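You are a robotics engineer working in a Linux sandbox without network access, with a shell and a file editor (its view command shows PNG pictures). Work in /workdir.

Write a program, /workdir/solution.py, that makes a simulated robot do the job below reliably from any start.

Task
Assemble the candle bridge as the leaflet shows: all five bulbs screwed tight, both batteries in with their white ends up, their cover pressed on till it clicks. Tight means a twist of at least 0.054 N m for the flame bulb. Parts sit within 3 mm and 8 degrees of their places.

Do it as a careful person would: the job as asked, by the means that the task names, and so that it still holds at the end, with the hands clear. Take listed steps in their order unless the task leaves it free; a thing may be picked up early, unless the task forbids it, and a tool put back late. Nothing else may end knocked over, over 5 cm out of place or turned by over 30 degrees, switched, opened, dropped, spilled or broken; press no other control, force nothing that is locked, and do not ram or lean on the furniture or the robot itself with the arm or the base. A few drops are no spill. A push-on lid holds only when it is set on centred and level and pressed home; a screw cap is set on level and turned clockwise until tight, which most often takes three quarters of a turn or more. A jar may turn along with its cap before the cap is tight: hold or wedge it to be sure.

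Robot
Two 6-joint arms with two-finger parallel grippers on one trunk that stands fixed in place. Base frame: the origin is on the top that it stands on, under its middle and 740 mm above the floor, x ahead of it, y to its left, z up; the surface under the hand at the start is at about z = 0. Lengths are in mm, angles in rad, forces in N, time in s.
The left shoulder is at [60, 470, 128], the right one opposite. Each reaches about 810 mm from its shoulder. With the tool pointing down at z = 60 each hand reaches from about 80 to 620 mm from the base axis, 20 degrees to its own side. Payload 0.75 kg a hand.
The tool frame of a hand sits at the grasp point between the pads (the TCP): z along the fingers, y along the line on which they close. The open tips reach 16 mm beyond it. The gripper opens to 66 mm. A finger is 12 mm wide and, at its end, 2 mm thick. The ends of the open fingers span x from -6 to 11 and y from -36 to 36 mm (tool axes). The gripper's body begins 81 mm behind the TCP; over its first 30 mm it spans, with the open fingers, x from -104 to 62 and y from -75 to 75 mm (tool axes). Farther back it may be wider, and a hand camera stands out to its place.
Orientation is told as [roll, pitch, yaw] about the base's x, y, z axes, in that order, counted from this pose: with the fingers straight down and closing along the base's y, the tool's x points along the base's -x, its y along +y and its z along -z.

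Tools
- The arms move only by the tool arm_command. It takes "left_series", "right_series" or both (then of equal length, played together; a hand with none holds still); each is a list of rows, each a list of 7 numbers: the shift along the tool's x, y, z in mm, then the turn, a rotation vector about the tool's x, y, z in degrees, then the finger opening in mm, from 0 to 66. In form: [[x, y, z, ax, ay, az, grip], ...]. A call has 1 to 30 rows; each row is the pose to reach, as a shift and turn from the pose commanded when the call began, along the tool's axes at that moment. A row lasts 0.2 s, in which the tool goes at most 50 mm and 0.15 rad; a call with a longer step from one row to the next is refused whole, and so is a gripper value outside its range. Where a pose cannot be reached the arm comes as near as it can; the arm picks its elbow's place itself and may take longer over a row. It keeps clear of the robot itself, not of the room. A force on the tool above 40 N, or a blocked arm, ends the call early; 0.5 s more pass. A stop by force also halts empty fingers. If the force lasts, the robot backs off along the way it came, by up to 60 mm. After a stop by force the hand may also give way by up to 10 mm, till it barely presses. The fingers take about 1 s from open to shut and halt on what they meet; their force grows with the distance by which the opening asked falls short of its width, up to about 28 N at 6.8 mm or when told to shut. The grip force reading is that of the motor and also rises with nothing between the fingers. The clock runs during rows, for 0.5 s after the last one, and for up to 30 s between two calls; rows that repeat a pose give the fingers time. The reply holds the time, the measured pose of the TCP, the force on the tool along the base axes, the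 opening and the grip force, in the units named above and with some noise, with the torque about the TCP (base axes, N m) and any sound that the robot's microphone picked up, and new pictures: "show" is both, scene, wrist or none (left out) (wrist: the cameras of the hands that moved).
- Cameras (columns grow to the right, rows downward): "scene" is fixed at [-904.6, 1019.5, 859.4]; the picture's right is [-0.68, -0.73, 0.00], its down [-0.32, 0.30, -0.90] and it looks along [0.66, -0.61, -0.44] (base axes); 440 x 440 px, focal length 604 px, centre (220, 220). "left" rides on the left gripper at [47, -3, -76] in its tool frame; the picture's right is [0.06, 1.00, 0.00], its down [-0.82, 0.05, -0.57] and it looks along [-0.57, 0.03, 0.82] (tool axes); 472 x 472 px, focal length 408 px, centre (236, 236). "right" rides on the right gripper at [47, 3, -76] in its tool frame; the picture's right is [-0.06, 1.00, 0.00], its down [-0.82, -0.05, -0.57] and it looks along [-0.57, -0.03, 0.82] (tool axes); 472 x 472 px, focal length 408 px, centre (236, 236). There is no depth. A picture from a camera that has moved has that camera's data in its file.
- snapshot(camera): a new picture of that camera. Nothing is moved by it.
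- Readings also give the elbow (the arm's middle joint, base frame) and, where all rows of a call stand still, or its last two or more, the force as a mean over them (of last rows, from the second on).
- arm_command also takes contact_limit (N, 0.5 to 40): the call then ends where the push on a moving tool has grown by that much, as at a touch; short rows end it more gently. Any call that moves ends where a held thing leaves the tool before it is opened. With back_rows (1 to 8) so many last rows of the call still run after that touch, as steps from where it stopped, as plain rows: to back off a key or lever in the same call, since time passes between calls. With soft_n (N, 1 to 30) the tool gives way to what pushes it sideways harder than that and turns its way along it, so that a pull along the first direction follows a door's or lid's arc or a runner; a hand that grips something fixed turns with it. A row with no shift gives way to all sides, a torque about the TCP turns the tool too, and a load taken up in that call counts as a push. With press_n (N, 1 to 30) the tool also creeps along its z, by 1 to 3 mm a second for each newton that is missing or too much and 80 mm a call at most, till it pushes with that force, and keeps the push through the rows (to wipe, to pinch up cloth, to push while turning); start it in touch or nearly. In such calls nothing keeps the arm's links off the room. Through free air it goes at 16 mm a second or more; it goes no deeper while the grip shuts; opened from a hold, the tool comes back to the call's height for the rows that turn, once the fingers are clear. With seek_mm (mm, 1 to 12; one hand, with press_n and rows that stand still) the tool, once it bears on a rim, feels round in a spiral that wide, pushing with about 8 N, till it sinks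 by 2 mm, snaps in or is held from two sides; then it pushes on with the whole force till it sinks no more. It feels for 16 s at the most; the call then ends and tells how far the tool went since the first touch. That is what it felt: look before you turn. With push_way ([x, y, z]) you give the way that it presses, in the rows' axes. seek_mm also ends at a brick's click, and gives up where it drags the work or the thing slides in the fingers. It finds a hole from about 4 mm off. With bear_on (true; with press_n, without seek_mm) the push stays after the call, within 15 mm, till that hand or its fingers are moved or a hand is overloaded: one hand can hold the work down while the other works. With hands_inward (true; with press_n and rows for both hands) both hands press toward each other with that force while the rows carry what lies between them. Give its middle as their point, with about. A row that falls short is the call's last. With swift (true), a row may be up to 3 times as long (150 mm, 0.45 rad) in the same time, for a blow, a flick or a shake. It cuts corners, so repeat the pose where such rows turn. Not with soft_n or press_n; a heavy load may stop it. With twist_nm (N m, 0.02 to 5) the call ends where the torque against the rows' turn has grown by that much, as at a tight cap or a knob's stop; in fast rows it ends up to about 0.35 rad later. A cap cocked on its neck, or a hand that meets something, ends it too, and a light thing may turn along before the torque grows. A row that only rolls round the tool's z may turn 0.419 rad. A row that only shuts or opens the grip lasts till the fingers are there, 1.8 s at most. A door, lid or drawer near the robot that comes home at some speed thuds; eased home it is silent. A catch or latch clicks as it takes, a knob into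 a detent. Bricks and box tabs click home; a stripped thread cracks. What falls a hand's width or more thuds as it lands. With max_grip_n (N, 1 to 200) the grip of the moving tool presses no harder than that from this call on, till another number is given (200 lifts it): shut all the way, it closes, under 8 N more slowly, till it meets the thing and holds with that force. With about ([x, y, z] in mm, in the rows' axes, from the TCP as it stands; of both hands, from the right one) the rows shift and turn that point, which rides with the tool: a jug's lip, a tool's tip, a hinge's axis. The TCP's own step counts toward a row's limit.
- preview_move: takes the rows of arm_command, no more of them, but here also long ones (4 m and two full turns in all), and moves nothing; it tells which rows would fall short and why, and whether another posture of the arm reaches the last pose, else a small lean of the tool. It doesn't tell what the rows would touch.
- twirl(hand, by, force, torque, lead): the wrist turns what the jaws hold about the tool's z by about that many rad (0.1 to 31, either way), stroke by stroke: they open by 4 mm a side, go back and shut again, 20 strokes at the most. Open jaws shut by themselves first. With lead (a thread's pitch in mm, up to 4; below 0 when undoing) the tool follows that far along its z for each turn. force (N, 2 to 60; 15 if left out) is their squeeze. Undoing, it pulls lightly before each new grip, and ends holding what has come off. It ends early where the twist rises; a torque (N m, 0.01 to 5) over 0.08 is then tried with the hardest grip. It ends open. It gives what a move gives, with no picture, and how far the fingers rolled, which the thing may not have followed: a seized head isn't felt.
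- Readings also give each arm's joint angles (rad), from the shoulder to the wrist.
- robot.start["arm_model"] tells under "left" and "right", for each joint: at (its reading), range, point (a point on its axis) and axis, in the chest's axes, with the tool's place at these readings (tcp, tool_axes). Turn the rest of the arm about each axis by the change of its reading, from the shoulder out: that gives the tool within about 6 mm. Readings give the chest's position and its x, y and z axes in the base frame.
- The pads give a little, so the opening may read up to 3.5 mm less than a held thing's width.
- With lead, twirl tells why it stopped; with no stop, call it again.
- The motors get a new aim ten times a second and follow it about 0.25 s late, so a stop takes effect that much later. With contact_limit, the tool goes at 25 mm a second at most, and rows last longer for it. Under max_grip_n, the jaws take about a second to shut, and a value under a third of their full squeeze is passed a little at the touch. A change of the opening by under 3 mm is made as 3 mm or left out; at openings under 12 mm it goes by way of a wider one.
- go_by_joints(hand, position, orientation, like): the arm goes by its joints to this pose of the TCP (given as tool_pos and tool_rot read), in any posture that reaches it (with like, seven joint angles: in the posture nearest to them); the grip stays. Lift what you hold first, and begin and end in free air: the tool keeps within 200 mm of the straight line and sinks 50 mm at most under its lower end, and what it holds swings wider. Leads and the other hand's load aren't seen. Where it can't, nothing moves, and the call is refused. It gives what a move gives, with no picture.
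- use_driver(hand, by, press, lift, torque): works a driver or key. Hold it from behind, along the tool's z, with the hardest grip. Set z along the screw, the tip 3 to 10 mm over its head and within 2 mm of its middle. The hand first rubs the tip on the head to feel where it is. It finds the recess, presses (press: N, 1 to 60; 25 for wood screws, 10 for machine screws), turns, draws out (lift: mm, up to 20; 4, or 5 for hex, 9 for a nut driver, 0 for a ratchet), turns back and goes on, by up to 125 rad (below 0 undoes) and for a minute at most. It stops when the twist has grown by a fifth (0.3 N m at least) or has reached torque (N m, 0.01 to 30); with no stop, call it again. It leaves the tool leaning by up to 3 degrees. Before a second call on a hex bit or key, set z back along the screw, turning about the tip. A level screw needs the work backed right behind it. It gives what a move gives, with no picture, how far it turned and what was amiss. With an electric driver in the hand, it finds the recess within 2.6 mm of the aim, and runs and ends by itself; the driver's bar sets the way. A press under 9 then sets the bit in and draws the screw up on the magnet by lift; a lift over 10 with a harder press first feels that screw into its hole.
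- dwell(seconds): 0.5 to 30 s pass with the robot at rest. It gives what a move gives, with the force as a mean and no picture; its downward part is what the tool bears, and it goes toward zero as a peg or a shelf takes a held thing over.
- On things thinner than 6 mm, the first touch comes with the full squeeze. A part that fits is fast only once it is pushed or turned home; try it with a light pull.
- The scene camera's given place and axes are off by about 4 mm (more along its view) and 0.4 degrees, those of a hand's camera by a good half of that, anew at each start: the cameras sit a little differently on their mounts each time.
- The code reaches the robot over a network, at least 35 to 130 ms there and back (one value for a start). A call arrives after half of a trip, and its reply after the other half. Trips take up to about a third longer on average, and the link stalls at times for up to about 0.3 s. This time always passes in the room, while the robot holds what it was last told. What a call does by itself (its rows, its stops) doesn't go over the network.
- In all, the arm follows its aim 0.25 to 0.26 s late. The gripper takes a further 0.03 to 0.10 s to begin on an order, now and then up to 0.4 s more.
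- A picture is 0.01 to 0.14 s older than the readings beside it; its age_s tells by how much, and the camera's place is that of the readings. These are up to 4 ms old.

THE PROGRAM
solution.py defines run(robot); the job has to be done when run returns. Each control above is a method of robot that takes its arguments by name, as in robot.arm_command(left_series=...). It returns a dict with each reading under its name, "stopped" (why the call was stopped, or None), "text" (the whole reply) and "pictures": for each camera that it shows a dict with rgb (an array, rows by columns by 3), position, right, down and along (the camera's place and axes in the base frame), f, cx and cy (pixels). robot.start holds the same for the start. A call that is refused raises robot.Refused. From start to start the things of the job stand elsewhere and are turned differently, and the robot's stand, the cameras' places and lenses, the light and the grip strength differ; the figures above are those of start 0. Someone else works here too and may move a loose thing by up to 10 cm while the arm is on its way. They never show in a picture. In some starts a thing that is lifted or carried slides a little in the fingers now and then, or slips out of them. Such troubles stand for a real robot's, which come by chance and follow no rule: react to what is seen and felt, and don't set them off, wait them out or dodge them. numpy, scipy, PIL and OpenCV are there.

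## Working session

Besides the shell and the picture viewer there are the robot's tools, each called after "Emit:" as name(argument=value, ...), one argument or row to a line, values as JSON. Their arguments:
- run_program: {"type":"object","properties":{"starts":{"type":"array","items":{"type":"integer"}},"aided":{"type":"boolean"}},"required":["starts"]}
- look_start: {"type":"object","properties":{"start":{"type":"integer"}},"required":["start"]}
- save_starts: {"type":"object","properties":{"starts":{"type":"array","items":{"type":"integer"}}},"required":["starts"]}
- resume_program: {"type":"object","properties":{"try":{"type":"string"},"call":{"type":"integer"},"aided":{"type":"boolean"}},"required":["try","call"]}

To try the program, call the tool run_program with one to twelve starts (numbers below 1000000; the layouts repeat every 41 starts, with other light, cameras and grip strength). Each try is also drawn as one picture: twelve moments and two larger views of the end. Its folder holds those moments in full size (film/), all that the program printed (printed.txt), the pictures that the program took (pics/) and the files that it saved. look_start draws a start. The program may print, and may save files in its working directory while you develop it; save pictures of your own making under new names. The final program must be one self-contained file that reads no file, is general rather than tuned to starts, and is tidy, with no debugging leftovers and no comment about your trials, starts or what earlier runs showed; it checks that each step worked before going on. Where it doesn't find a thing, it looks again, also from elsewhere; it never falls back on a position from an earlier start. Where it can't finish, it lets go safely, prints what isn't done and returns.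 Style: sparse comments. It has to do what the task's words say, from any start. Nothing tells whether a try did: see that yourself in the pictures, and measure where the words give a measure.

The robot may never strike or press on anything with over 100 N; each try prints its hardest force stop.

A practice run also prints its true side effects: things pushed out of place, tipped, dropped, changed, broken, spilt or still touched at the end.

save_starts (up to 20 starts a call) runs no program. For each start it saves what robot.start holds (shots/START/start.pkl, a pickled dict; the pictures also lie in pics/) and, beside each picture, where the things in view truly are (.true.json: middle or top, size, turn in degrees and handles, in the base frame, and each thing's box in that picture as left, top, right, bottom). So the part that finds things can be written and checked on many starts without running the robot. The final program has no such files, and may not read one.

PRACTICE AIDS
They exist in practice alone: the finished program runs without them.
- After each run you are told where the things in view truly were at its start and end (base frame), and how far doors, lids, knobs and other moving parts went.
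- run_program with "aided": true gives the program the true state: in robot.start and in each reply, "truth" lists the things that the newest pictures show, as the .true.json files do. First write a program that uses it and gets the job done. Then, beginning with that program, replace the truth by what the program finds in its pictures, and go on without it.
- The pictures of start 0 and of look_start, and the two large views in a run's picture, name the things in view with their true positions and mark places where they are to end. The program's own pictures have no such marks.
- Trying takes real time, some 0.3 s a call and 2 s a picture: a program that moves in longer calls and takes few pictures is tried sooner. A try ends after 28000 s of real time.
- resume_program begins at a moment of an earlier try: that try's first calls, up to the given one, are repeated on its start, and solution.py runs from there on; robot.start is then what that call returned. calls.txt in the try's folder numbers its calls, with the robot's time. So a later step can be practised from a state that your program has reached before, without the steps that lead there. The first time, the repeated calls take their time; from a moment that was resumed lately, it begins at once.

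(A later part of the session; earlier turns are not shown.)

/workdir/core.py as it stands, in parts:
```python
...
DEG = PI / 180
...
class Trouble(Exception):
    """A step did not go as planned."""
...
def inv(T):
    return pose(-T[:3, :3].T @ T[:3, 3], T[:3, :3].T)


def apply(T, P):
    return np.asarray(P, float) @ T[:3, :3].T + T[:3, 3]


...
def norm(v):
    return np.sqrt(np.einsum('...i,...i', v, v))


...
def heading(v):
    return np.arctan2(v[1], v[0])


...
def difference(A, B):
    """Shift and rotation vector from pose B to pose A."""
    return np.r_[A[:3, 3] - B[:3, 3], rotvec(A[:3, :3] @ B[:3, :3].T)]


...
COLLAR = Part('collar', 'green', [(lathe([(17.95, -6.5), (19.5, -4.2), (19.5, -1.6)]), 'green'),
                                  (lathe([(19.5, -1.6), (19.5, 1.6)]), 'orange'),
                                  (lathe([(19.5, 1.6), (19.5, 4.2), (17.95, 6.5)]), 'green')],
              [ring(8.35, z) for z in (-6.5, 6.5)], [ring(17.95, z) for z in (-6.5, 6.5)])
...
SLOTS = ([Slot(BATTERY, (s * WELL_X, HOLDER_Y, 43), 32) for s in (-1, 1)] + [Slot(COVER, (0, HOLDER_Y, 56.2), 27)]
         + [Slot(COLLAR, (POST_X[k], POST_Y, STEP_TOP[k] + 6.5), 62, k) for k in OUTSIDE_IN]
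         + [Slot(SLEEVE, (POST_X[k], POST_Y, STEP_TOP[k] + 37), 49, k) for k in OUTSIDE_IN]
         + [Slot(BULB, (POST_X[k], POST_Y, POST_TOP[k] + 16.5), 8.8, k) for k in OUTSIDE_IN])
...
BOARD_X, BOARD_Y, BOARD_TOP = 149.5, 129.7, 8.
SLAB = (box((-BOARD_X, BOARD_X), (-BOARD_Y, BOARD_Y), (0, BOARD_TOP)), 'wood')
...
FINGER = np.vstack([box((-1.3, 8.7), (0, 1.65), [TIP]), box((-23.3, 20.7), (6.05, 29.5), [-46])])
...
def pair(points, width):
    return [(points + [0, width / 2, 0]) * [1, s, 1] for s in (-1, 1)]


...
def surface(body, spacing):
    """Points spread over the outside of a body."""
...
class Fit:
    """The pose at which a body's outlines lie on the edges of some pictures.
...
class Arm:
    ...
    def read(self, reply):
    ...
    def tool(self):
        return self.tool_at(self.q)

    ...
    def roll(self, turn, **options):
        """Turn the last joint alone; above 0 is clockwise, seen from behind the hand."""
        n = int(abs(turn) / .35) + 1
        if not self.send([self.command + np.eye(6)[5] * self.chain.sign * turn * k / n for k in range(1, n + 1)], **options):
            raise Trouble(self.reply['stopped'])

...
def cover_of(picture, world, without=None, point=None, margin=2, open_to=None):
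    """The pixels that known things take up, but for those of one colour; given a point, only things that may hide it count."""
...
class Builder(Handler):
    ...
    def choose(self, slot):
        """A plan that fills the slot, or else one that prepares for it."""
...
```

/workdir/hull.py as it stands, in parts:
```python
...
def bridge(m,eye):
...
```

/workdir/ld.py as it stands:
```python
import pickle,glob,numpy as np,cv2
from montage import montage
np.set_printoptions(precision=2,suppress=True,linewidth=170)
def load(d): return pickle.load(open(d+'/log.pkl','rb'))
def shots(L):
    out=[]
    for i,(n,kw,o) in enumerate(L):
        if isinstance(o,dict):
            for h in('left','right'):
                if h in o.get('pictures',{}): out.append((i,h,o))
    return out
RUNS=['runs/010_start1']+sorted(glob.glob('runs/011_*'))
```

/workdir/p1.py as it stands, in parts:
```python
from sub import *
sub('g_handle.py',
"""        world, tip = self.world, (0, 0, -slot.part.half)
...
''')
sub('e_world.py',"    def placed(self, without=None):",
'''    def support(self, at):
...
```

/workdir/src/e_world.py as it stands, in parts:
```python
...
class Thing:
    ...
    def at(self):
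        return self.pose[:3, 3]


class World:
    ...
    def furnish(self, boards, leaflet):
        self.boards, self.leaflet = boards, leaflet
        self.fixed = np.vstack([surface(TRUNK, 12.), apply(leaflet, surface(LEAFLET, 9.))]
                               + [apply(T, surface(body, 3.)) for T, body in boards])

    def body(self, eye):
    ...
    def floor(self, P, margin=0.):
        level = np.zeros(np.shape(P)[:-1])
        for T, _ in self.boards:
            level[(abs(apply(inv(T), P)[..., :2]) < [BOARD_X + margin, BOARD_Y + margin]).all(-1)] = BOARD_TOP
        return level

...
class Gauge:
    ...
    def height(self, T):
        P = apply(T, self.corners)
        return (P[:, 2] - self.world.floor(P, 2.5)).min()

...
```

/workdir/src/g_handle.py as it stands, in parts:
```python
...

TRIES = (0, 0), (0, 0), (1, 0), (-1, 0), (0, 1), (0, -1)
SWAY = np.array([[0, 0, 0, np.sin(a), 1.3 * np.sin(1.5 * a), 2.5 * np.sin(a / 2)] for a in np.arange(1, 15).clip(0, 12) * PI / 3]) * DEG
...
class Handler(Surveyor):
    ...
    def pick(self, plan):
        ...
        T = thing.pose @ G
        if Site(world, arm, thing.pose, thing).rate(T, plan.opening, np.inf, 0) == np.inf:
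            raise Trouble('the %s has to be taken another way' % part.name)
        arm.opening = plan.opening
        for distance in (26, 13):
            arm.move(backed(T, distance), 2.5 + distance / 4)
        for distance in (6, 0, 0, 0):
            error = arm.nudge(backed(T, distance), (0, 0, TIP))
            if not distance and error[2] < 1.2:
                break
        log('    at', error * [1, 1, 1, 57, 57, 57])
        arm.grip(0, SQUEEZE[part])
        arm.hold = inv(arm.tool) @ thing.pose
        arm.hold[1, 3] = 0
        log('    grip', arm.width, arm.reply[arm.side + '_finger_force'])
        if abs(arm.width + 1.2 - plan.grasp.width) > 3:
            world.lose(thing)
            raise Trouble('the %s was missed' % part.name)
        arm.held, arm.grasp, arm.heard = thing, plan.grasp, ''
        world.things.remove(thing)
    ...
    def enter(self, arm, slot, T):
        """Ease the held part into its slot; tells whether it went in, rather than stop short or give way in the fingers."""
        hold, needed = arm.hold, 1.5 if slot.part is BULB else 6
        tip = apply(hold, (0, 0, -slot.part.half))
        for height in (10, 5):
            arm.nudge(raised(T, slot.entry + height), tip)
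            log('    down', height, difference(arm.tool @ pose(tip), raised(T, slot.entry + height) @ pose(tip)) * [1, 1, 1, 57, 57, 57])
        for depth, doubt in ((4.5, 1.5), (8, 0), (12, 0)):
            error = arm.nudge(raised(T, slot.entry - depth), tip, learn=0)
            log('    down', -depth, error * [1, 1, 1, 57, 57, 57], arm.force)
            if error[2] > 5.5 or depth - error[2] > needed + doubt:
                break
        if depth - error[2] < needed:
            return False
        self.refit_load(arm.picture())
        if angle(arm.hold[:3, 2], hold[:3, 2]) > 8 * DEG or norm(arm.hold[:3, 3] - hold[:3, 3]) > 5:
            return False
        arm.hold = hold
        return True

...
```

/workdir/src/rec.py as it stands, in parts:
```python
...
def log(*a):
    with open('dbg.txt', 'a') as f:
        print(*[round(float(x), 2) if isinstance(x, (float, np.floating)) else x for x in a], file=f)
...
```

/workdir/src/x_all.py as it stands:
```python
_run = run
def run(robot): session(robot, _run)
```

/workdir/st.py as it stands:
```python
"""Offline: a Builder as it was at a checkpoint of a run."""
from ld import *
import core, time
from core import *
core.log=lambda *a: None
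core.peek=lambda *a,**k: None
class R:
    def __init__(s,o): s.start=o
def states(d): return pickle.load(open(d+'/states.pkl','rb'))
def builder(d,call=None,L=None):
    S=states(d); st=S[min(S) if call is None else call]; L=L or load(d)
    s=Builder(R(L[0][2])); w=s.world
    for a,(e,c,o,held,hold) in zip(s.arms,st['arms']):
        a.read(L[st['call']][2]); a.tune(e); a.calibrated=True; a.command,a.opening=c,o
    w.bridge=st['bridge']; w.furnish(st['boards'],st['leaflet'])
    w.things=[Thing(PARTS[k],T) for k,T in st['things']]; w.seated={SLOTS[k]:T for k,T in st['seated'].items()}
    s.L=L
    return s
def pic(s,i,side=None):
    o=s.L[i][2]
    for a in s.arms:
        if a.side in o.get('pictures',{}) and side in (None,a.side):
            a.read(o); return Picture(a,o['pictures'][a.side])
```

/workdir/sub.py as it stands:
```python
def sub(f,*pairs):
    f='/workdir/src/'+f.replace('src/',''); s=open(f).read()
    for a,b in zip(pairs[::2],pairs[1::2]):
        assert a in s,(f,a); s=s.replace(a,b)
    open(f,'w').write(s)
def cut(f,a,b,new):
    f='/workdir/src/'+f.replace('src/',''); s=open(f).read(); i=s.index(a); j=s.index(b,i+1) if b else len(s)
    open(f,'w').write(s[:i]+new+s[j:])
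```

Emit:
run_program(
  starts=[10,11,13,14,15,0],
  aided=true,
)

```text
start 10: the program ran to its end; ended at 1234 s after 643 calls; force stops 0; side effects: none; picture: runs/028_start10/film.png
truly, at the start (base frame, mm): candle bridge middle [222.0, -8.0, 64.0], turned 145.0 degrees; candle collar middle [31.0, 172.0, 7.0], turned 110.0 degrees; candle sleeve middle [324.0, 137.0, 11.0], turned 177.0 degrees; candle collar middle [34.0, 335.0, 7.0], turned -143.0 degrees; candle sleeve middle [244.0, 233.0, 32.0], turned -39.0 degrees; candle collar middle [98.0, 234.0, 7.0], turned -9.0 degrees; candle sleeve middle [416.0, 293.0, 32.0], turned 29.0 degrees; candle collar middle [296.0, 361.0, 15.0], turned -75.0 degrees; candle sleeve middle [386.0, 245.0, 32.0], turned -95.0 degrees; candle collar middle [342.0, 435.0, 13.0], turned 103.0 degrees; candle sleeve middle [396.0, 342.0, 32.0], turned -4.0 degrees; battery middle [354.0, -410.0, 33.0], turned -144.0 degrees; battery middle [275.0, -391.0, 33.0], turned 116.0 degrees; flame bulb middle [172.0, -288.0, 34.0], turned 0.0 degrees; flame bulb middle [125.0, -173.0, 26.0], turned -174.0 degrees; flame bulb middle [132.0, -219.0, 34.0], turned -25.0 degrees
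truly, at the end (base frame, mm): candle bridge middle [229.0, -40.0, 64.0], turned -163.0 degrees; candle collar middle [131.0, -102.0, 37.0], turned -63.0 degrees; candle sleeve middle [238.0, -69.0, 103.0], turned -12.0 degrees; candle collar middle [238.0, -68.0, 73.0], turned 40.0 degrees; candle sleeve middle [345.0, -36.0, 67.0], turned 107.0 degrees; candle collar middle [292.0, -52.0, 55.0], turned -123.0 degrees; candle sleeve middle [292.0, -53.0, 85.0], turned 75.0 degrees; candle collar middle [184.0, -85.0, 55.0], turned 85.0 degrees; candle sleeve middle [184.0, -85.0, 85.0], turned -136.0 degrees; candle collar middle [345.0, -37.0, 37.0], turned -151.0 degrees; candle sleeve middle [131.0, -102.0, 67.0], turned -38.0 degrees; flame bulb middle [131.0, -102.0, 109.0], turned -23.0 degrees; flame bulb middle [291.0, -53.0, 127.0], turned -14.0 degrees; flame bulb middle [345.0, -36.0, 109.0], turned 39.0 degrees; battery cover middle [219.0, -6.0, 56.0], turned -163.0 degrees; parts board middle [280.0, -310.0, 12.0], turned -90.0 degrees
The candle bridge is assembled.

start 11: the program ran to its end; ended at 1185 s after 627 calls; force stops 2, the hardest at 45 N; side effects: none; picture: runs/028_start11/film.png
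truly, at the start (base frame, mm): candle bridge middle [324.0, -63.0, 64.0], turned -95.0 degrees; candle collar middle [182.0, 125.0, 13.0], turned -156.0 degrees; candle sleeve middle [503.0, 307.0, 11.0], turned 95.0 degrees; candle sleeve middle [427.0, 242.0, 32.0], turned 77.0 degrees; candle collar middle [152.0, 244.0, 7.0], turned -78.0 degrees; candle sleeve middle [340.0, 385.0, 32.0], turned -97.0 degrees; candle collar middle [285.0, 390.0, 13.0], turned -143.0 degrees; candle sleeve middle [353.0, 250.0, 32.0], turned -137.0 degrees; candle collar middle [438.0, 352.0, 15.0], turned 100.0 degrees; candle sleeve middle [287.0, 154.0, 32.0], turned 127.0 degrees; battery middle [289.0, -236.0, 33.0], turned 66.0 degrees; battery middle [355.0, -327.0, 33.0], turned -15.0 degrees; flame bulb middle [163.0, -239.0, 26.0], turned -180.0 degrees; flame bulb middle [226.0, -276.0, 34.0], turned 135.0 degrees; flame bulb middle [184.0, -343.0, 34.0], turned -146.0 degrees; flame bulb middle [308.0, -456.0, 34.0], turned 149.0 degrees
truly, at the end (base frame, mm): candle bridge middle [236.0, -33.0, 64.0], turned -163.0 degrees; candle collar middle [352.0, -29.0, 37.0], turned 158.0 degrees; candle sleeve middle [244.0, -62.0, 103.0], turned 128.0 degrees; candle collar middle [244.0, -62.0, 73.0], turned 141.0 degrees; candle sleeve middle [298.0, -46.0, 85.0], turned 37.0 degrees; candle collar middle [297.0, -45.0, 55.0], turned 6.0 degrees; candle sleeve middle [191.0, -78.0, 85.0], turned 72.0 degrees; candle collar middle [191.0, -78.0, 55.0], turned 50.0 degrees; candle sleeve middle [137.0, -95.0, 67.0], turned 173.0 degrees; candle collar middle [137.0, -94.0, 37.0], turned 81.0 degrees; candle sleeve middle [352.0, -29.0, 67.0], turned 113.0 degrees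; flame bulb middle [298.0, -45.0, 127.0], turned -133.0 degrees; flame bulb middle [191.0, -78.0, 127.0], turned 177.0 degrees; flame bulb middle [137.0, -94.0, 109.0], turned 63.0 degrees; battery cover middle [225.0, 2.0, 56.0], turned 17.0 degrees; parts board middle [330.0, -360.0, 12.0], turned -90.0 degrees
The candle bridge is assembled.

start 13: the program ran to its end; ended at 1191 s after 634 calls; force stops 0; side effects: none; picture: runs/028_start13/film.png
truly, at the start (base frame, mm): candle bridge middle [369.0, -20.0, 64.0], turned -86.0 degrees; candle collar middle [160.0, 202.0, 7.0], turned -78.0 degrees; candle sleeve middle [317.0, 184.0, 32.0], turned 52.0 degrees; candle sleeve middle [323.0, 314.0, 32.0], turned 89.0 degrees; candle collar middle [141.0, 314.0, 7.0], turned 14.0 degrees; candle sleeve middle [503.0, 180.0, 32.0], turned -98.0 degrees; candle collar middle [398.0, 267.0, 15.0], turned 116.0 degrees; candle sleeve middle [409.0, 378.0, 32.0], turned -94.0 degrees; battery middle [562.0, -386.0, 7.0], turned 90.0 degrees; battery middle [483.0, -325.0, 33.0], turned 72.0 degrees; flame bulb middle [264.0, -379.0, 34.0], turned 8.0 degrees; flame bulb middle [214.0, -238.0, 26.0], turned 176.0 degrees; flame bulb middle [217.0, -358.0, 26.0], turned -21.0 degrees; flame bulb middle [404.0, -260.0, 34.0], turned -15.0 degrees; flame bulb middle [526.0, -328.0, 34.0], turned 153.0 degrees; battery cover middle [358.0, -436.0, 22.0], turned 42.0 degrees
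truly, at the end (base frame, mm): candle bridge middle [236.0, -31.0, 64.0], turned -164.0 degrees; candle collar middle [352.0, -29.0, 37.0], turned 50.0 degrees; candle sleeve middle [137.0, -92.0, 67.0], turned 13.0 degrees; candle collar middle [190.0, -76.0, 55.0], turned -127.0 degrees; candle sleeve middle [298.0, -44.0, 85.0], turned -80.0 degrees; candle collar middle [244.0, -61.0, 73.0], turned 167.0 degrees; candle sleeve middle [244.0, -60.0, 103.0], turned -130.0 degrees; candle collar middle [298.0, -44.0, 55.0], turned -29.0 degrees; candle sleeve middle [351.0, -29.0, 67.0], turned -145.0 degrees; candle collar middle [137.0, -92.0, 37.0], turned 108.0 degrees; candle sleeve middle [190.0, -75.0, 85.0], turned -27.0 degrees; flame bulb middle [190.0, -76.0, 127.0], turned 51.0 degrees; flame bulb middle [298.0, -45.0, 127.0], turned 153.0 degrees; flame bulb middle [244.0, -60.0, 145.0], turned -21.0 degrees; flame bulb middle [137.0, -92.0, 109.0], turned -115.0 degrees; flame bulb middle [352.0, -29.0, 109.0], turned -159.0 degrees
The candle bridge is assembled.

start 14: the program ran to its end; ended at 1304 s after 676 calls; force stops 0; side effects: none; picture: runs/028_start14/film.png
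truly, at the start (base frame, mm): candle bridge middle [302.0, 24.0, 64.0], turned -19.0 degrees; candle collar middle [228.0, 291.0, 15.0], turned 127.0 degrees; candle sleeve middle [304.0, 406.0, 32.0], turned 59.0 degrees; candle collar middle [103.0, 262.0, 7.0], turned -97.0 degrees; candle sleeve middle [300.0, 334.0, 32.0], turned -168.0 degrees; candle collar middle [188.0, 443.0, 15.0], turned -38.0 degrees; candle sleeve middle [441.0, 276.0, 32.0], turned 1.0 degrees; candle collar middle [320.0, 265.0, 15.0], turned -90.0 degrees; candle sleeve middle [513.0, 415.0, 11.0], turned -88.0 degrees; candle collar middle [321.0, 466.0, 15.0], turned 104.0 degrees; candle sleeve middle [349.0, 322.0, 32.0], turned 157.0 degrees; battery middle [323.0, -349.0, 33.0], turned -48.0 degrees; battery middle [434.0, -98.0, 7.0], turned -180.0 degrees; flame bulb middle [194.0, -157.0, 34.0], turned 23.0 degrees; flame bulb middle [241.0, -140.0, 34.0], turned 90.0 degrees; flame bulb middle [450.0, -252.0, 34.0], turned 120.0 degrees
truly, at the end (base frame, mm): candle bridge middle [234.0, -25.0, 64.0], turned -163.0 degrees; candle collar middle [296.0, -37.0, 55.0], turned 15.0 degrees; candle sleeve middle [190.0, -70.0, 85.0], turned 176.0 degrees; candle collar middle [190.0, -70.0, 55.0], turned 130.0 degrees; candle sleeve middle [297.0, -37.0, 85.0], turned -44.0 degrees; candle collar middle [243.0, -54.0, 73.0], turned 77.0 degrees; candle sleeve middle [351.0, -21.0, 67.0], turned -55.0 degrees; candle collar middle [351.0, -21.0, 37.0], turned 58.0 degrees; candle sleeve middle [243.0, -54.0, 103.0], turned -60.0 degrees; candle collar middle [136.0, -86.0, 37.0], turned -142.0 degrees; candle sleeve middle [136.0, -86.0, 67.0], turned -121.0 degrees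; flame bulb middle [136.0, -86.0, 109.0], turned -54.0 degrees; flame bulb middle [243.0, -54.0, 145.0], turned -149.0 degrees; flame bulb middle [189.0, -70.0, 127.0], turned -89.0 degrees; flame bulb middle [297.0, -37.0, 127.0], turned -66.0 degrees; battery cover middle [224.0, 9.0, 56.0], turned -164.0 degrees
The candle bridge is assembled.

start 15: the program ran to its end; ended at 1243 s after 643 calls; force stops 0; side effects: none; picture: runs/028_start15/film.png
truly, at the start (base frame, mm): candle bridge middle [321.0, 52.0, 64.0], turned -69.0 degrees; candle collar middle [182.0, 263.0, 15.0], turned 103.0 degrees; candle sleeve middle [369.0, 358.0, 32.0], turned 121.0 degrees; candle collar middle [204.0, 472.0, 15.0], turned -93.0 degrees; candle sleeve middle [450.0, 284.0, 32.0], turned -177.0 degrees; candle collar middle [172.0, 324.0, 12.0], turned -103.0 degrees; candle sleeve middle [469.0, 513.0, 11.0], turned 175.0 degrees; candle collar middle [308.0, 316.0, 15.0], turned -177.0 degrees; candle sleeve middle [476.0, 338.0, 32.0], turned -87.0 degrees; candle collar middle [362.0, 411.0, 15.0], turned -4.0 degrees; candle sleeve middle [417.0, 375.0, 32.0], turned -105.0 degrees; battery middle [392.0, -381.0, 33.0], turned -133.0 degrees; battery middle [396.0, -263.0, 33.0], turned -57.0 degrees; flame bulb middle [182.0, -182.0, 17.0], turned -92.0 degrees; flame bulb middle [220.0, -144.0, 34.0], turned -43.0 degrees; flame bulb middle [159.0, -239.0, 26.0], turned -144.0 degrees
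truly, at the end (base frame, mm): candle bridge middle [239.0, -24.0, 64.0], turned -165.0 degrees; candle collar middle [301.0, -39.0, 55.0], turned -11.0 degrees; candle sleeve middle [301.0, -40.0, 85.0], turned -158.0 degrees; candle collar middle [193.0, -67.0, 55.0], turned 60.0 degrees; candle sleeve middle [354.0, -25.0, 67.0], turned 137.0 degrees; candle collar middle [247.0, -54.0, 73.0], turned 74.0 degrees; candle sleeve middle [246.0, -53.0, 103.0], turned 32.0 degrees; candle collar middle [355.0, -26.0, 37.0], turned -38.0 degrees; candle sleeve middle [139.0, -82.0, 67.0], turned -158.0 degrees; candle collar middle [139.0, -82.0, 37.0], turned -2.0 degrees; candle sleeve middle [193.0, -67.0, 85.0], turned -26.0 degrees; flame bulb middle [247.0, -53.0, 145.0], turned -128.0 degrees; flame bulb middle [301.0, -39.0, 127.0], turned 16.0 degrees; flame bulb middle [192.0, -68.0, 127.0], turned 173.0 degrees; flame bulb middle [355.0, -25.0, 109.0], turned 68.0 degrees; flame bulb middle [138.0, -82.0, 109.0], turned 170.0 degrees
The candle bridge is assembled.

start 0: the program ran to its end; ended at 1321 s after 672 calls; force stops 0; side effects: none; picture: runs/028_start0/film.png
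truly, at the start (base frame, mm): candle bridge middle [213.0, -21.0, 64.0], turned -23.0 degrees; candle collar middle [127.0, 204.0, 14.0], turned -168.0 degrees; candle sleeve middle [400.0, 220.0, 32.0], turned -13.0 degrees; candle collar middle [54.0, 263.0, 7.0], turned 93.0 degrees; candle sleeve middle [398.0, 345.0, 32.0], turned 56.0 degrees; candle collar middle [294.0, 156.0, 15.0], turned -54.0 degrees; candle sleeve middle [350.0, 325.0, 32.0], turned -90.0 degrees; candle collar middle [247.0, 248.0, 15.0], turned 47.0 degrees; candle sleeve middle [207.0, 177.0, 32.0], turned -102.0 degrees; battery middle [251.0, -220.0, 25.0], turned -24.0 degrees; battery middle [235.0, -434.0, 33.0], turned -152.0 degrees; flame bulb middle [150.0, -362.0, 34.0], turned -96.0 degrees; flame bulb middle [109.0, -181.0, 9.0], turned -176.0 degrees; flame bulb middle [186.0, -443.0, 34.0], turned 111.0 degrees; flame bulb middle [371.0, -456.0, 34.0], turned 33.0 degrees; flame bulb middle [307.0, -238.0, 34.0], turned 54.0 degrees
truly, at the end (base frame, mm): candle bridge middle [240.0, -30.0, 64.0], turned -162.0 degrees; candle collar middle [302.0, -41.0, 55.0], turned -92.0 degrees; candle sleeve middle [355.0, -24.0, 67.0], turned -63.0 degrees; candle collar middle [249.0, -58.0, 73.0], turned -46.0 degrees; candle sleeve middle [142.0, -94.0, 67.0], turned -61.0 degrees; candle collar middle [196.0, -76.0, 55.0], turned 170.0 degrees; candle sleeve middle [249.0, -59.0, 103.0], turned 112.0 degrees; candle collar middle [356.0, -24.0, 37.0], turned 29.0 degrees; candle sleeve middle [195.0, -76.0, 85.0], turned 112.0 degrees; candle collar middle [143.0, -93.0, 37.0], turned -63.0 degrees; candle sleeve middle [302.0, -41.0, 85.0], turned 127.0 degrees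; flame bulb middle [302.0, -41.0, 127.0], turned 170.0 degrees; flame bulb middle [249.0, -58.0, 145.0], turned 78.0 degrees; flame bulb middle [196.0, -76.0, 127.0], turned -56.0 degrees; flame bulb middle [355.0, -24.0, 109.0], turned 57.0 degrees; flame bulb middle [142.0, -93.0, 109.0], turned -32.0 degrees
The candle bridge is assembled.
```

```bash
cd /workdir && python3 rep.py 028 | cut -c1-140; ls runs/028_start10 | head -20; cat runs/028_start10/printed.txt | head
```

```text
== runs/028_start0 slots 18 real 1544.23 cpu 121.67 things 17
  26 [0 battery] bridge 0.88 762 [ 6.25 2.1 0.33 -0.16 0. 3.15]
  38 [0 battery] load 0.76 61 [-0.45 0.16 -1.84 -0.23 -5.05 -0.03]
  110 [4 collar] load 0.71 354 [ 1.85 -0.01 -3.26 -0.07 0.4 0.68]
  169 [7 collar] search collar 0.7
  170 [7 collar] new collar [ 52.5 263.28 6.92] 1.0 0.99
  171 [7 collar] TROUBLE no collar can be taken choose
  356 [15 bulb] STALLED
  363 [15 bulb] STALLED
  370 [15 bulb] STALLED
  417 [17 bulb] lay down [ 480. -410. 9.4] [ 0.14 -0.99 0. ]
== runs/028_start10 slots 18 real 1474.88 cpu 102.48 things 18
  163 [6 collar] load 0.84 318 [ 0.03 -0.02 -0.52 0.39 -4.54 -0.08]
  341 [14 bulb] STOP right stopped in row 4 (right hand): the held thing left the tool; the commanded pose is now the measured one [ 0.2 -0.
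  342 [14 bulb] TROUBLE stopped in row 4 (right hand): the held thing left the tool; the commanded pose is now the measured one roll
  343 [14 bulb] bridge 0.77 608 [-0.73 -7.94 0.16 0.09 -0. 3.05]
  352 [15 bulb] load 0.87 60 [ 0.22 0.1 2.65 -0.51 -1.04 0.03]
== runs/028_start11 slots 18 real 1361.49 cpu 100.7 things 18
  39 [0 battery] load 0.75 65 [-0.3 0. -2.27 0.28 -5.24 0.11]
  130 [5 collar] STOP left stopped in row 4 (left hand): the force on the tool passed its limit at 45 N (the readings are from after the sto
  131 [5 collar] TROUBLE stopped in row 4 (left hand): the force on the tool passed its limit at 45 N (the readings are from after the stop)
  133 [5 collar] STOP left stopped in row 3 (left hand): the force on the tool passed its limit at 44 N (the readings are from after the sto
  134 [5 collar] TROUBLE stopped in row 3 (left hand): the force on the tool passed its limit at 44 N (the readings are from after the stop)
== runs/028_start13 slots 18 real 1389.54 cpu 104.16 things 18
  50 [1 battery] lay down [ 450. -470. 7.] [-0. -1. 0.]
  371 [15 bulb] seen bulb 0.69 79 4274 0.76 [-1.14 -0.73 2.64 -0.54 1.39 0.08]
== runs/028_start14 slots 18 real 1488.72 cpu 118.97 things 18
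  50 [1 battery] lay down [ 465. -455. 7.] [ 0.04 -1. 0. ]
  119 [4 collar] load 0.80 389 [ 0.98 0.02 -2.61 -0.82 1.81 0.2 ]
  128 [4 collar] STALLED
  153 [5 collar] down 5 [-0.25 -0.18 5.67 -1.25 -0.22 -0.23]
  156 [5 collar] load 0.83 275 [-0.22 0.02 -0.45 -0.3 9.89 0.27]
  157 [5 collar] STALLED
  178 [6 collar] TROUBLE the collar was missed pick
  180 [6 collar] new collar [119.72 180.53 6.44] 1.0 0.95
  192 [6 collar] STALLED
== runs/028_start15 slots 18 real 1482.83 cpu 114.64 things 19
  40 [0 battery] load 0.73 63 [-0.34 0.06 -1.82 -0.01 -4.44 0.01]
  60 [1 battery] load 0.48 81 [ 4.72 -0.49 0.43 0.83 -2.28 0.02]
  63 [1 battery] NOTE binds
  71 [2 cover] gone cover [ 313.7 -348.09 22.22] 0.0
  74 [2 cover] TROUBLE the cover is not where it was pick
  76 [2 cover] new cover [ 370.16 -267.91 19.58] 1.0 0.63
  128 [4 collar] down 5 [ 0.83 -0.54 5.54 -0.04 -0.26 0.13]
  149 [5 collar] down 5 [ 0.21 -0.72 4.47 -0.14 -0.09 0.03]
calls.txt
dbg.txt
film
film.png
log.pkl
pics
printed.txt
solution.py
states.pkl
The candle bridge is assembled.
```

```bash
cd /workdir && p(){ sed -n "$2,$3p" runs/028_start$1/dbg.txt | tr -s ' ' | cut -c1-${4:-125}; echo; }; p 10 330 349; p 11 126 137 330; p 0 350 377
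```

```text
 down -8 [-0.48 0.29 4.64 0.6 0.01 0.11] [ 0.2 1.2 17.7]
 load 0.90 64 [ 0.11 0.03 -0.38 0.14 1.1 -0.03]
 bridge 0.69 633 [-0.84 0.6 0.34 -0.32 -0.08 0.53]
 stroke [ 0.15 -0.39 -1.85] [ 0.3 -0.26 -2.87] [ 0.08 -0.01 0. ] 3.0 17.8
 bridge 0.69 639 [-0.23 -0.56 -0.01 -0.05 -0.08 0.5 ]
 stroke [ 0.28 0.08 -0.41] [ 0.28 0.51 -1.43] [ 0.08 0.06 -0.01] 3.0 17.8
 bridge 0.60 636 [-0.26 0.17 0.03 -0.06 0.01 0.53]
 stroke [-0.14 -0.63 -0.11] [-0.37 0.8 -0.96] [ 0. 0. -0.02] 3.0 17.5
 bridge 0.61 645 [ 0.46 -1.46 0.16 -0.02 -0.02 -0.39]
 stroke [-0.16 0.81 -3.01] [-0.16 0.29 -4.07] [ 0.11 0.04 -0.02] 3.0 17.8
 bridge 0.65 650 [-0.16 0.42 -0.34 0.04 0.03 0.23]
STOP right stopped in row 4 (right hand): the held thing left the tool; the commanded pose is now the measured one [ 0.2 -0.5
TROUBLE stopped in row 4 (right hand): the held thing left the tool; the commanded pose is now the measured one roll
 bridge 0.77 608 [-0.73 -7.94 0.16 0.09 -0. 3.05]
 stroke [ 0.01 -0.04 1.45] [-0.95 0.09 0.65] [0.21 0.22] 1.6 17.8
 bridge 0.74 857 [ 0.46 -1.28 -0.43 -0.05 0.09 -0.83]
 seen bulb 0.65 78 4170 0.83 [-1.13 0.12 1.56 0.26 1.47 -0.03]
CHECKPOINT 478
SLOT 15 bulb
 pick bulb right [ 140.03 -217.94 33.36] up 1.00 lean 0 cost 3.39 score 0.93 67 [-0.52 -0.45 1.41 0.03 0.16 -0.15]

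 seen collar 0.51 182 9578 0.76 [ 0.14 0.07 -0.06 1.94 1.88 0.04]
CHECKPOINT 150
SLOT 5 collar
 pick collar left [154.14 240.49 7.49] up 1.00 lean 10 cost 7.8 score 0.94 172 [ 0.2 -0.24 0.28 0.03 0.02 -2.21]
STOP left stopped in row 4 (left hand): the force on the tool passed its limit at 45 N (the readings are from after the stop); the commanded pose is now the measured one [-1.5 5.3 1.3]
TROUBLE stopped in row 4 (left hand): the force on the tool passed its limit at 45 N (the readings are from after the stop); the commanded pose is now the measured one nudge
 pick collar left [154.34 240.25 7.77] up 1.00 lean 20 cost 7.8 score 0.99 175 [ 0.27 0.06 -0.03 0.02 0.04 -0.38]
STOP left stopped in row 3 (left hand): the force on the tool passed its limit at 44 N (the readings are from after the stop); the commanded pose is now the measured one [ 0.5 -1.3 5.4]
TROUBLE stopped in row 3 (left hand): the force on the tool passed its limit at 44 N (the readings are from after the stop); the commanded pose is now the measured one nudge
 pick collar left [154.61 240.32 7.74] up 1.00 lean -20 cost 8.77 score 0.82 239 [ 0.93 -0.1 -0.23 0.08 0.08 -0.16]
 at [-0.69 0.56 -0.26 -0.39 -0.2 0.12]
 grip 37.5 18.8

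 load 0.68 46 [ 0.08 -0.01 -0.21 -0.26 -3.55 -0.17]
 bridge 0.83 361 [ 0.23 -0.47 -0.21 -0.04 0.02 -0.01]
 down 10 [ 0.27 0.03 -0.39 0.32 0.61 0.28]
 down 5 [ 0.21 -0.62 0.85 0.44 0.07 0.05]
 down -4.5 [ 1. 0.65 5.28 0.16 -0.91 0.39] [ 1.6 8.2 11.3]
 down -8 [ 1.85 1.21 8.76 0.24 -1.82 0.59] [ 0.2 13.3 16.3]
 STALLED
 load 0.69 46 [-0.03 0.01 0.15 -0.11 0.09 -0.11]
 bridge 0.81 342 [-0.17 0.13 0.05 -0. -0.07 0.07]
 down 10 [-0.3 -0.49 -0.9 -0.4 0.18 -0.12]
 down 5 [ 0.41 0.47 1.41 0.15 -0.09 -0.21]
 down -4.5 [ 0.84 0.6 4.92 0.11 -0.76 0.18] [ 0.3 15.4 15.1]
 down -8 [ 1.9 1.03 8.45 0.42 -1.29 0.53] [ 0.6 15.7 17.1]
 STALLED
 load 0.72 46 [-0.13 0.01 0.34 -0.02 0.91 -0.06]
 bridge 0.80 338 [ 0.11 0.06 0.11 0. -0.02 -0.03]
 down 10 [-0. -0.34 -1.44 -0.04 -0.15 -0.04]
 down 5 [ 0.4 0.75 0.57 0.13 -0.19 -0.11]
 down -4.5 [ 0.56 0.61 4.56 -0.06 -0.73 0.46] [-0.5 15.9 15.2]
 down -8 [ 1.29 0.91 8.09 0.36 -1.12 0.42] [-0.1 15.1 17.4]
 STALLED
 load 0.74 46 [ 0.03 0.03 -0.09 -0.12 0.16 -0.13]
 bridge 0.80 357 [-0.07 0.03 -0.01 0.01 0.04 -0.02]
 down 10 [0.09 0.07 0.76 0.16 0.21 0.18]
 down 5 [-0.15 -0.41 0.96 0.26 0.23 0.09]
 down -4.5 [0.37 0.25 1.21 0.18 0.15 0.08] [1. 8.5 9.5]
 load 0.81 46 [ 0.42 0.01 -0.4 -0.1 -1.03 -0.1 ]
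 bridge 0.71 673 [ 0.03 0.29 -0.07 0.02 0.1 0. ]
```

```bash
cd /workdir && python3 - <<'E'
from st import *
d='runs/028_start11'; L=load(d); s=builder(d,150,L); a=s.arms[0]
for i in range(151,172):
    n,kw,o=L[i]; a.read(o)
    print(i,len(kw.get('left_series',[])),a.tool[:3,3].round(1),'q',a.q.round(2),'F',a.force,'w',a.width,(o['stopped'] or '')[:50],'PIC' if o.get('pictures') else '', [ (t['centre'],t['tilt']) for t in o.get('truth',[]) if 'collar' in t['name'] and norm(np.array(t['centre'])-(154,240,7))<30] if o.get('pictures') else '')
print([T[:2,3] for T,_ in s.world.boards], [heading(T[:,0])/DEG for T,_ in s.world.boards])
ims=[o['pictures']['left']['rgb'][:,:,::-1] for n,kw,o in L[151:172] if 'left' in o.get('pictures',{})][:3]
cv2.imwrite('v.png',cv2.resize(np.hstack(ims),None,fx=.7,fy=.7))
E
```

```text
151 18 [164.3 232.1  74.4] q [ 1.11 -0.08  2.22  0.05  1.16  0.4 ] F [ 0.2 -2.2  6.9] w 65.9  PIC [([152.0, 244.0, 7.0], 0)]
152 5 [162.9 234.8  45.6] q [ 1.12 -0.02  2.27  0.04  1.06  0.37] F [ 1.2 -2.   6. ] w 52.7   
153 4 [162.2 235.3  32.8] q [1.12 0.   2.29 0.04 1.01 0.37] F [ 2.8 -2.5  6.6] w 52.7   
154 5 [159.8 236.6  25.2] q [1.12 0.01 2.32 0.05 0.97 0.36] F [ 2.6 -1.5  6.1] w 52.7   
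155 4 [159.7 236.7  24.4] q [1.12 0.01 2.32 0.05 0.96 0.38] F [ 5.2 -3.2 25.6] w 53.2   
156 4 [159.6 236.6  24.2] q [1.12 0.01 2.32 0.05 0.96 0.37] F [ 2.7 -1.2 37.5] w 53.2   
157 4 [159.8 236.8  24.4] q [1.12 0.01 2.32 0.05 0.96 0.37] F [-1.5  5.3  1.3] w 52.7 stopped in row 4 (left hand): the force on the too  
158 14 [159.5 237.4 114. ] q [ 1.13 -0.17  2.17  0.03  1.29  0.4 ] F [-1.7 -0.8 -9.8] w 52.7   
159 5 [174.  224.1  68.9] q [1.05 0.08 2.08 0.1  1.32 0.29] F [-7.1  9.6 -0.3] w 65.6  PIC [([152.0, 244.0, 7.0], 0)]
160 6 [167.4 230.7  43.1] q [1.06 0.1  2.16 0.1  1.21 0.28] F [ 2.1 -1.7  6. ] w 52.1   
161 4 [164.6 233.6  30.8] q [1.07 0.12 2.19 0.1  1.17 0.28] F [ 2.8 -2.5  6.8] w 52.1   
162 5 [162.8 235.6  25.1] q [1.07 0.13 2.2  0.11 1.14 0.28] F [ 2.8 -1.7  5.9] w 52.1   
163 5 [162.2 235.6  24.1] q [1.07 0.12 2.21 0.11 1.13 0.28] F [ 6.1 -6.6 25.3] w 52.7   
164 4 [162.3 235.4  24. ] q [1.07 0.12 2.21 0.11 1.12 0.28] F [ 4.1 -2.1 36.9] w 52.9   
165 4 [162.5 235.4  24.2] q [1.07 0.12 2.21 0.11 1.12 0.29] F [ 0.5 -1.3  5.4] w 52.4 stopped in row 3 (left hand): the force on the too  
166 14 [161.3 236.  113.3] q [ 1.07 -0.06  2.08  0.1   1.44  0.33] F [ -0.9   1.3 -10. ] w 52.1   
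167 20 [172.  233.6  77.1] q [ 1.01  0.02  2.13  0.15  1.31 -2.22] F [ 2.2 -3.8  5.5] w 65.9   
168 5 [173.7 233.1  71. ] q [ 0.99  0.03  2.14  0.16  1.28 -2.68] F [ 0.1 -1.9  6.1] w 65.9  PIC [([152.0, 244.0, 7.0], 0)]
169 5 [166.5 236.2  45.2] q [ 1.01  0.06  2.2   0.17  1.19 -2.7 ] F [ 2.9 -1.7  5.8] w 52.7   
170 4 [160.9 237.4  33.8] q [ 1.02  0.08  2.23  0.18  1.14 -2.7 ] F [ 3.8 -1.8  6.1] w 52.7   
171 5 [158.9 239.1  26.9] q [ 1.03  0.08  2.25  0.18  1.1  -2.7 ] F [ 2.  -2.2  6.3] w 52.7   
[array([326.65, 252.81]), array([ 330.59, -362.68])] [np.float64(1.5829638817689236), np.float64(-0.0442376046836287)]
```

View /workdir/v.png

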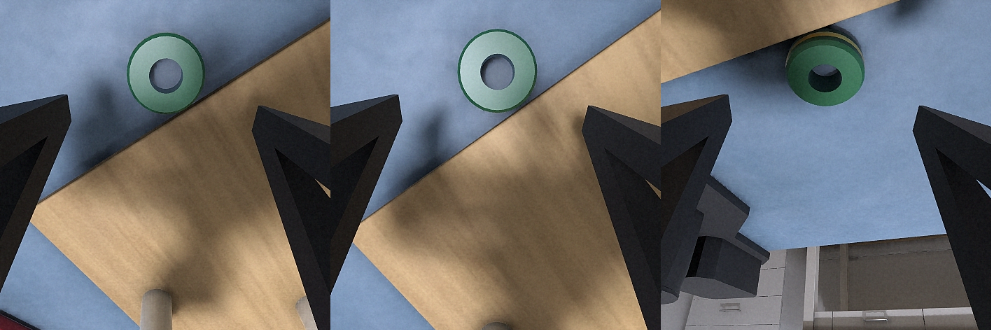

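```bash
cd /workdir && python3 - <<'E'
from lds import *
d='runs/028_start11'; L=load(d); s=builder(d,150,L); w=s.world
T,ex=w.boards[0]
for i in (151,159,168):
    p=pic(s,i,'left'); solids=[SLAB]+ex
    f=Fit(lambda eye: solids,T,[(p,p.camera,cover_of(p,w))],[3,3,.01,1e-4,1e-4,.01],(16,12,9,6,4,3),step=5)
    print(i,f.score,f.count,difference(f.pose,T))
a=s.arms[0]; a.read(L[156][2])
for P in pair(FINGER,52.7): print(apply(inv(T),apply(a.tool,P[:4])).round(1).tolist())
# all runs: board estimates against truth
for d in sorted(glob.glob('runs/028_*')):
    L=load(d); s=builder(d,L=L); tr={}
    for n,kw,o in L[:60]:
        for t in o.get('truth',[]):
            if t['name'] in('parts board','candle bridge'): tr.setdefault((t['name'],t['name']=='parts board' and t['centre'][1]>0),t)
    off=s.world.bridge[:2,3]-tr['candle bridge',False]['centre'][:2]
    print(d,off,[(T[:2,3]-tr['parts board',T[1,3]>0]['centre'][:2],round((heading(T[:,0])/DEG-tr['parts board',T[1,3]>0]['yaw']+45)%90-45,1),tr['parts board',T[1,3]>0]['size']) for T,_ in s.world.boards if ('parts board',T[1,3]>0) in tr])
E
```

```text
151 0.996249375544292 129 [0.8  0.25 0.   0.   0.   0.  ]
159 0.9881891303688749 129 [-0.11  0.48 -0.    0.    0.    0.  ]
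168 0.9941060057899056 60 [-0.27 -0.01  0.    0.    0.    0.01]
[[-184.5, -31.8, 8.9], [-185.5, -33.1, 8.9], [-192.3, -25.8, 10.5], [-193.3, -27.1, 10.5]]
[[-152.4, 10.0, 8.8], [-151.4, 11.3, 8.8], [-160.2, 16.0, 10.4], [-159.2, 17.4, 10.4]]
runs/028_start0 [2.52 2.87] []
runs/028_start10 [7.86 1.07] []
runs/028_start11 [ 1.52 -3.37] []
runs/028_start13 [0.66 3.26] []
runs/028_start14 [ 4.78 -1.62] []
runs/028_start15 [1.77 0.53] []
```

```bash
cd /workdir && p(){ sed -n "$2,$3p" runs/028_start$1/dbg.txt | tr -s ' ' | cut -c1-${4:-115}; echo; }; p 14 116 134; p 14 146 158; p 14 174 198; p 15 52 68
```

```text
 pick collar left [328.21 464.66 14.45] up 1.00 lean -10 cost 7.47 score 0.62 220 [-0.53 -0.31 -1.36 -0.31 1.85 -4.
 at [-0.07 0.15 0.16 0.18 -0.33 -0.05]
 grip 38.1 18.3
 load 0.80 389 [ 0.98 0.02 -2.61 -0.82 1.81 0.2 ]
 bridge 0.75 169 [-0.55 0.15 0.44 -0.02 0.04 -0.02]
 load 0.79 387 [ 0.02 0.01 -0.03 -0.07 0.05 0.07]
 bridge 0.75 132 [-0.01 0.5 -0.13 0. -0.01 0.13]
 down 10 [ 0.9 0.19 -0.06 0.16 -0.05 0.05]
 down 5 [-0.76 -0.37 1.39 -0.2 0.09 -0.02]
 down -4.5 [-0.09 -0.45 2.14 -0.33 -0.11 -0.22] [-0.1 -4. 2.2]
 down -8 [-0.09 -0.64 5.16 -0.4 -0.09 -0.24] [ 0.5 -9.1 7.2]
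 down -12 [-0.12 -0.49 6.46 -0.41 -0.17 -0.21] [-0.1 -6.7 7. ]
 STALLED
 load 0.81 387 [-0.01 0. 0.02 0.04 -0.01 0.08]
 bridge 0.75 127 [ 0.2 -0.02 0.04 0. -0.02 0.1 ]
 down 10 [-0.13 -0. 1.36 -0.17 0.16 -0.25]
 down 5 [ 0.05 -0.59 2.96 -0.38 0.16 0.04]
 down -4.5 [-0.45 -0.32 2.59 -0.44 0.23 0.14] [ 1.1 -9.9 5.2]
 down -8 [-0.49 -0.48 -0.4 -0.61 0.07 0.09] [ 1.4 -12.3 5. ]

 at [-0.78 0.6 0.12 0.07 0.18 0.13]
 grip 37.7 18.9
 load 0.88 342 [-0.18 0.04 -0.13 0.16 -0.16 -0.07]
 bridge 0.82 762 [ 0.7 -0.09 -0.26 0.11 -0.08 -0.09]
 load 0.91 342 [-0.01 0. -0.01 0.04 -0.12 -0.08]
 bridge 0.82 686 [-0.22 0.02 0.38 -0.07 0.09 0.02]
 down 10 [-0.5 1.53 -5.4 -0.12 0.13 -0.08]
 down 5 [-0.25 -0.18 5.67 -1.25 -0.22 -0.23]
 down -4.5 [-2.73 -0.37 4.6 -0.8 -0.5 -0.27] [ 0.3 -2.4 11.6]
 down -8 [-0.62 0.18 -0.93 -0.3 -1.28 -0.43] [-2.3 6.5 3.5]
 load 0.83 275 [-0.22 0.02 -0.45 -0.3 9.89 0.27]
 STALLED
 load 0.86 269 [ 0.09 -0. -0.06 -0.1 0.6 0.52]

SLOT 6 collar
 pick collar left [109.57 261.53 6.18] up 1.00 lean 10 cost 7.7 score 0.97 185 [-0.08 -0.11 1.29 -0. 0.02 2.94]
 at [ 0.34 -0.12 -1.1 -0.09 -0.42 -0.27]
 grip 0.0 9.2
TROUBLE the collar was missed pick
lead collar [109.5 261.42 7.47]
 new collar [119.72 180.53 6.44] 1.0 0.95
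 pick collar left [119.72 180.53 6.44] up 1.00 lean 10 cost 5.76 score 0.97 185 [ 0.04 0.17 1.07 -0.01 0. -1.92]
 at [-0.69 -0.14 -0.41 -0.4 0.07 -0.39]
 grip 38.1 18.1
 load 0.84 290 [-0.29 0.07 0.47 -0.21 -0.91 -0.13]
 bridge 0.85 182 [-0.7 -0.3 -0.41 0.05 0.02 -0.17]
 load 0.85 290 [-0.02 -0.02 0.06 0.21 0.06 -0.01]
 bridge 0.80 279 [ 0.27 0.04 0.1 -0.02 0.01 0.01]
 down 10 [ 0.89 0.4 -0.7 0.21 -0.37 0.1 ]
 down 5 [ 1.31 -0.1 2.46 0. -0.4 0.06]
 down -4.5 [ 1.41 -0.84 4.59 -0.25 -0.09 -0.12] [ 1.7 -8.1 7.9]
 down -8 [ 0.29 -0.7 6.65 -0.21 0.06 0. ] [ 1.1 -8. 8.4]
 STALLED
 load 0.83 315 [-0.06 0.05 -0.1 -0.31 -1.97 -0.04]
 bridge 0.78 283 [-0.15 0.22 -0.02 0.01 0.07 0.11]
 down 10 [ 1.21 -0.24 -1.29 0.74 0.63 -0.06]
 down 5 [ 0.25 -0.04 0.23 0.69 0.53 -0.03]
 down -4.5 [-0.47 0.62 1.78 0.01 0.01 0.47] [ 5.1 -26.6 2.4]
 down -8 [ 0.39 0.68 -0.61 -0.05 -0.51 0.24] [ 2.8 -11.5 2.3]

 bridge 0.82 270 [ 0.14 -0.14 -0.17 -0.11 0.1 0.06]
 load 0.90 69 [-0.01 -0.08 0.11 0.01 0.13 0.08]
 bridge 0.84 227 [-0.05 0.41 0.07 -0. 0.02 -0.02]
 down 10 [ 1.57 0.43 -0.21 -0.23 -0.48 0.03]
 down 5 [-0.02 -0.84 -0.19 -0.33 -0.21 0.03]
 down -4.5 [ 1.45 1.68 2.72 0.53 -0.61 0.03] [ 5.1 17. 14. ]
 down -8 [ 2.81 2.09 3.09 1.18 -0.83 -0.04] [ 7.5 17.9 13.1]
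 down -12 [ 3.36 2.83 5.36 1.54 -0.82 -0.14] [ 6.9 15.4 12.9]
 load 0.48 81 [ 4.72 -0.49 0.43 0.83 -2.28 0.02]
 peek peek_01_load.png
 lower [ 2.61 2.19 24.99 1.58 -0.77 0.14] [ -2.4 -14.9 5.2]
NOTE binds
 lower [ 0.92 0.53 17.03 0.41 -0.18 0.04] [ -4.7 -16.9 -2.3]
 lower [ 0.83 0.62 8.79 0.35 -0.14 -0.03] [ 0.8 -1.7 4.4]
 lower [ 0.03 0.48 2.14 0.26 -0.08 -0.05] [2.5 1.7 8.5]
 bridge 0.75 383 [-0.39 -0.17 -0.1 0.16 -0.13 -0.03]
 seen battery 0.97 43 2420 0.81 [-0.34 -0.28 0.51 0.51 -0.17 0. ]
```

```bash
cd /workdir && cat > p2.py <<'E'
from sub import *
sub('g_handle.py',"""            if not distance and error[2] < 1.2:
                break
        log('    at', error * [1, 1, 1, 57, 57, 57])
""","""            if (not distance and error[2] < 1.2) or arm.force[2] > 20:
                break
        log('    at', error * [1, 1, 1, 57, 57, 57], arm.force)
        if distance + error[2] > 3.5:
            raise Trouble('the fingers do not get down to the %s' % part.name)
""",
"TRIES = (0, 0), (0, 0), (1, 0), (-1, 0), (0, 1), (0, -1)",
"TRIES = 1.2 * np.array([(0, 0), (0, 0), (1, 0), (-1, 0), (0, 1), (0, -1), (1, 1), (-1, -1), (1, -1), (-1, 1)])",
"norm(arm.hold[:3, 3] - hold[:3, 3]) > 5:","norm(arm.hold[:3, 3] - hold[:3, 3]) > 4:")
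sub('e_world.py',"self.world.floor(P, 2.5)","self.world.floor(P, 4)",
"""                               + [apply(T, surface(body, 3.)) for T, body in boards])""",
"""                               + [apply(T, np.vstack([surface(body, 3.), rim])) for T, body in boards])""",
"""        self.boards, self.leaflet = boards, leaflet
""","""        self.boards, self.leaflet = boards, leaflet
        corners = np.array([(-1, -1, 1), (1, -1, 1), (1, 1, 1), (-1, 1, 1)]) * [BOARD_X, BOARD_Y, 3]
        rim = np.linspace(corners, np.roll(corners, 1, 0), 100).reshape(-1, 3)
""")
E
python3 p2.py && ./build.sh x_all.py && python3 - <<'E'
from st import *
d='runs/028_start11'; L=load(d); s=builder(d,150,L); w=s.world
th=[t for t in w.things if norm(t.at-(154,240,7))<10][0]
w.things=[t for t in w.things if t.part is not COLLAR or t is th]
plan,direct=s.choose(SLOTS[5]); T=plan.start@plan.grasp.at(plan.spin)
print(direct,plan.cost,plan.grasp.lean/DEG,[apply(inv(w.boards[0][0]),apply(T,P[:4])).round(1)[:,0] for P in pair(FINGER,plan.opening)])
E
timeout 500 python3 tw.py | tail -42 | awk '{print $1,$3,$(NF-2)}' | tr '\n' ';'
```

```text
True 8.679121798932137 10.0 [array([-171.7, -171.9, -181.5, -181.7]), array([-166.3, -166.1, -176.1, -175.9])]
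[('candle [369.0, -20.0,;0 left 6.0;1 right 6.0;2 right 16.0;3 right 6.0;4 right 6.0;5 right 16.0;6 left 6.0;7 left 6.0;8 left 6.0;9 right 6.0;10 right 6.0;11 right 16.0;12 left 16.0;13 right 6.0;14 left 16.0;15 left 16.0;16 right 16.0;17 right 6.0;18 right 16.0;19 right 6.0;20 right 6.0;21 right 6.0;22 right 6.0;23 right 16.0;24 right 6.0;25 right 6.0;26 left 6.0;27 right 16.0;28 left 6.0;29 right 6.0;30 left 6.0;31 left 16.0;32 right 6.0;33 right 6.0;34 right 6.0;35 left 16.0;36 right 6.0;37 right 16.0;38 left 6.0;39 right 6.0;40 right 16.0;
```

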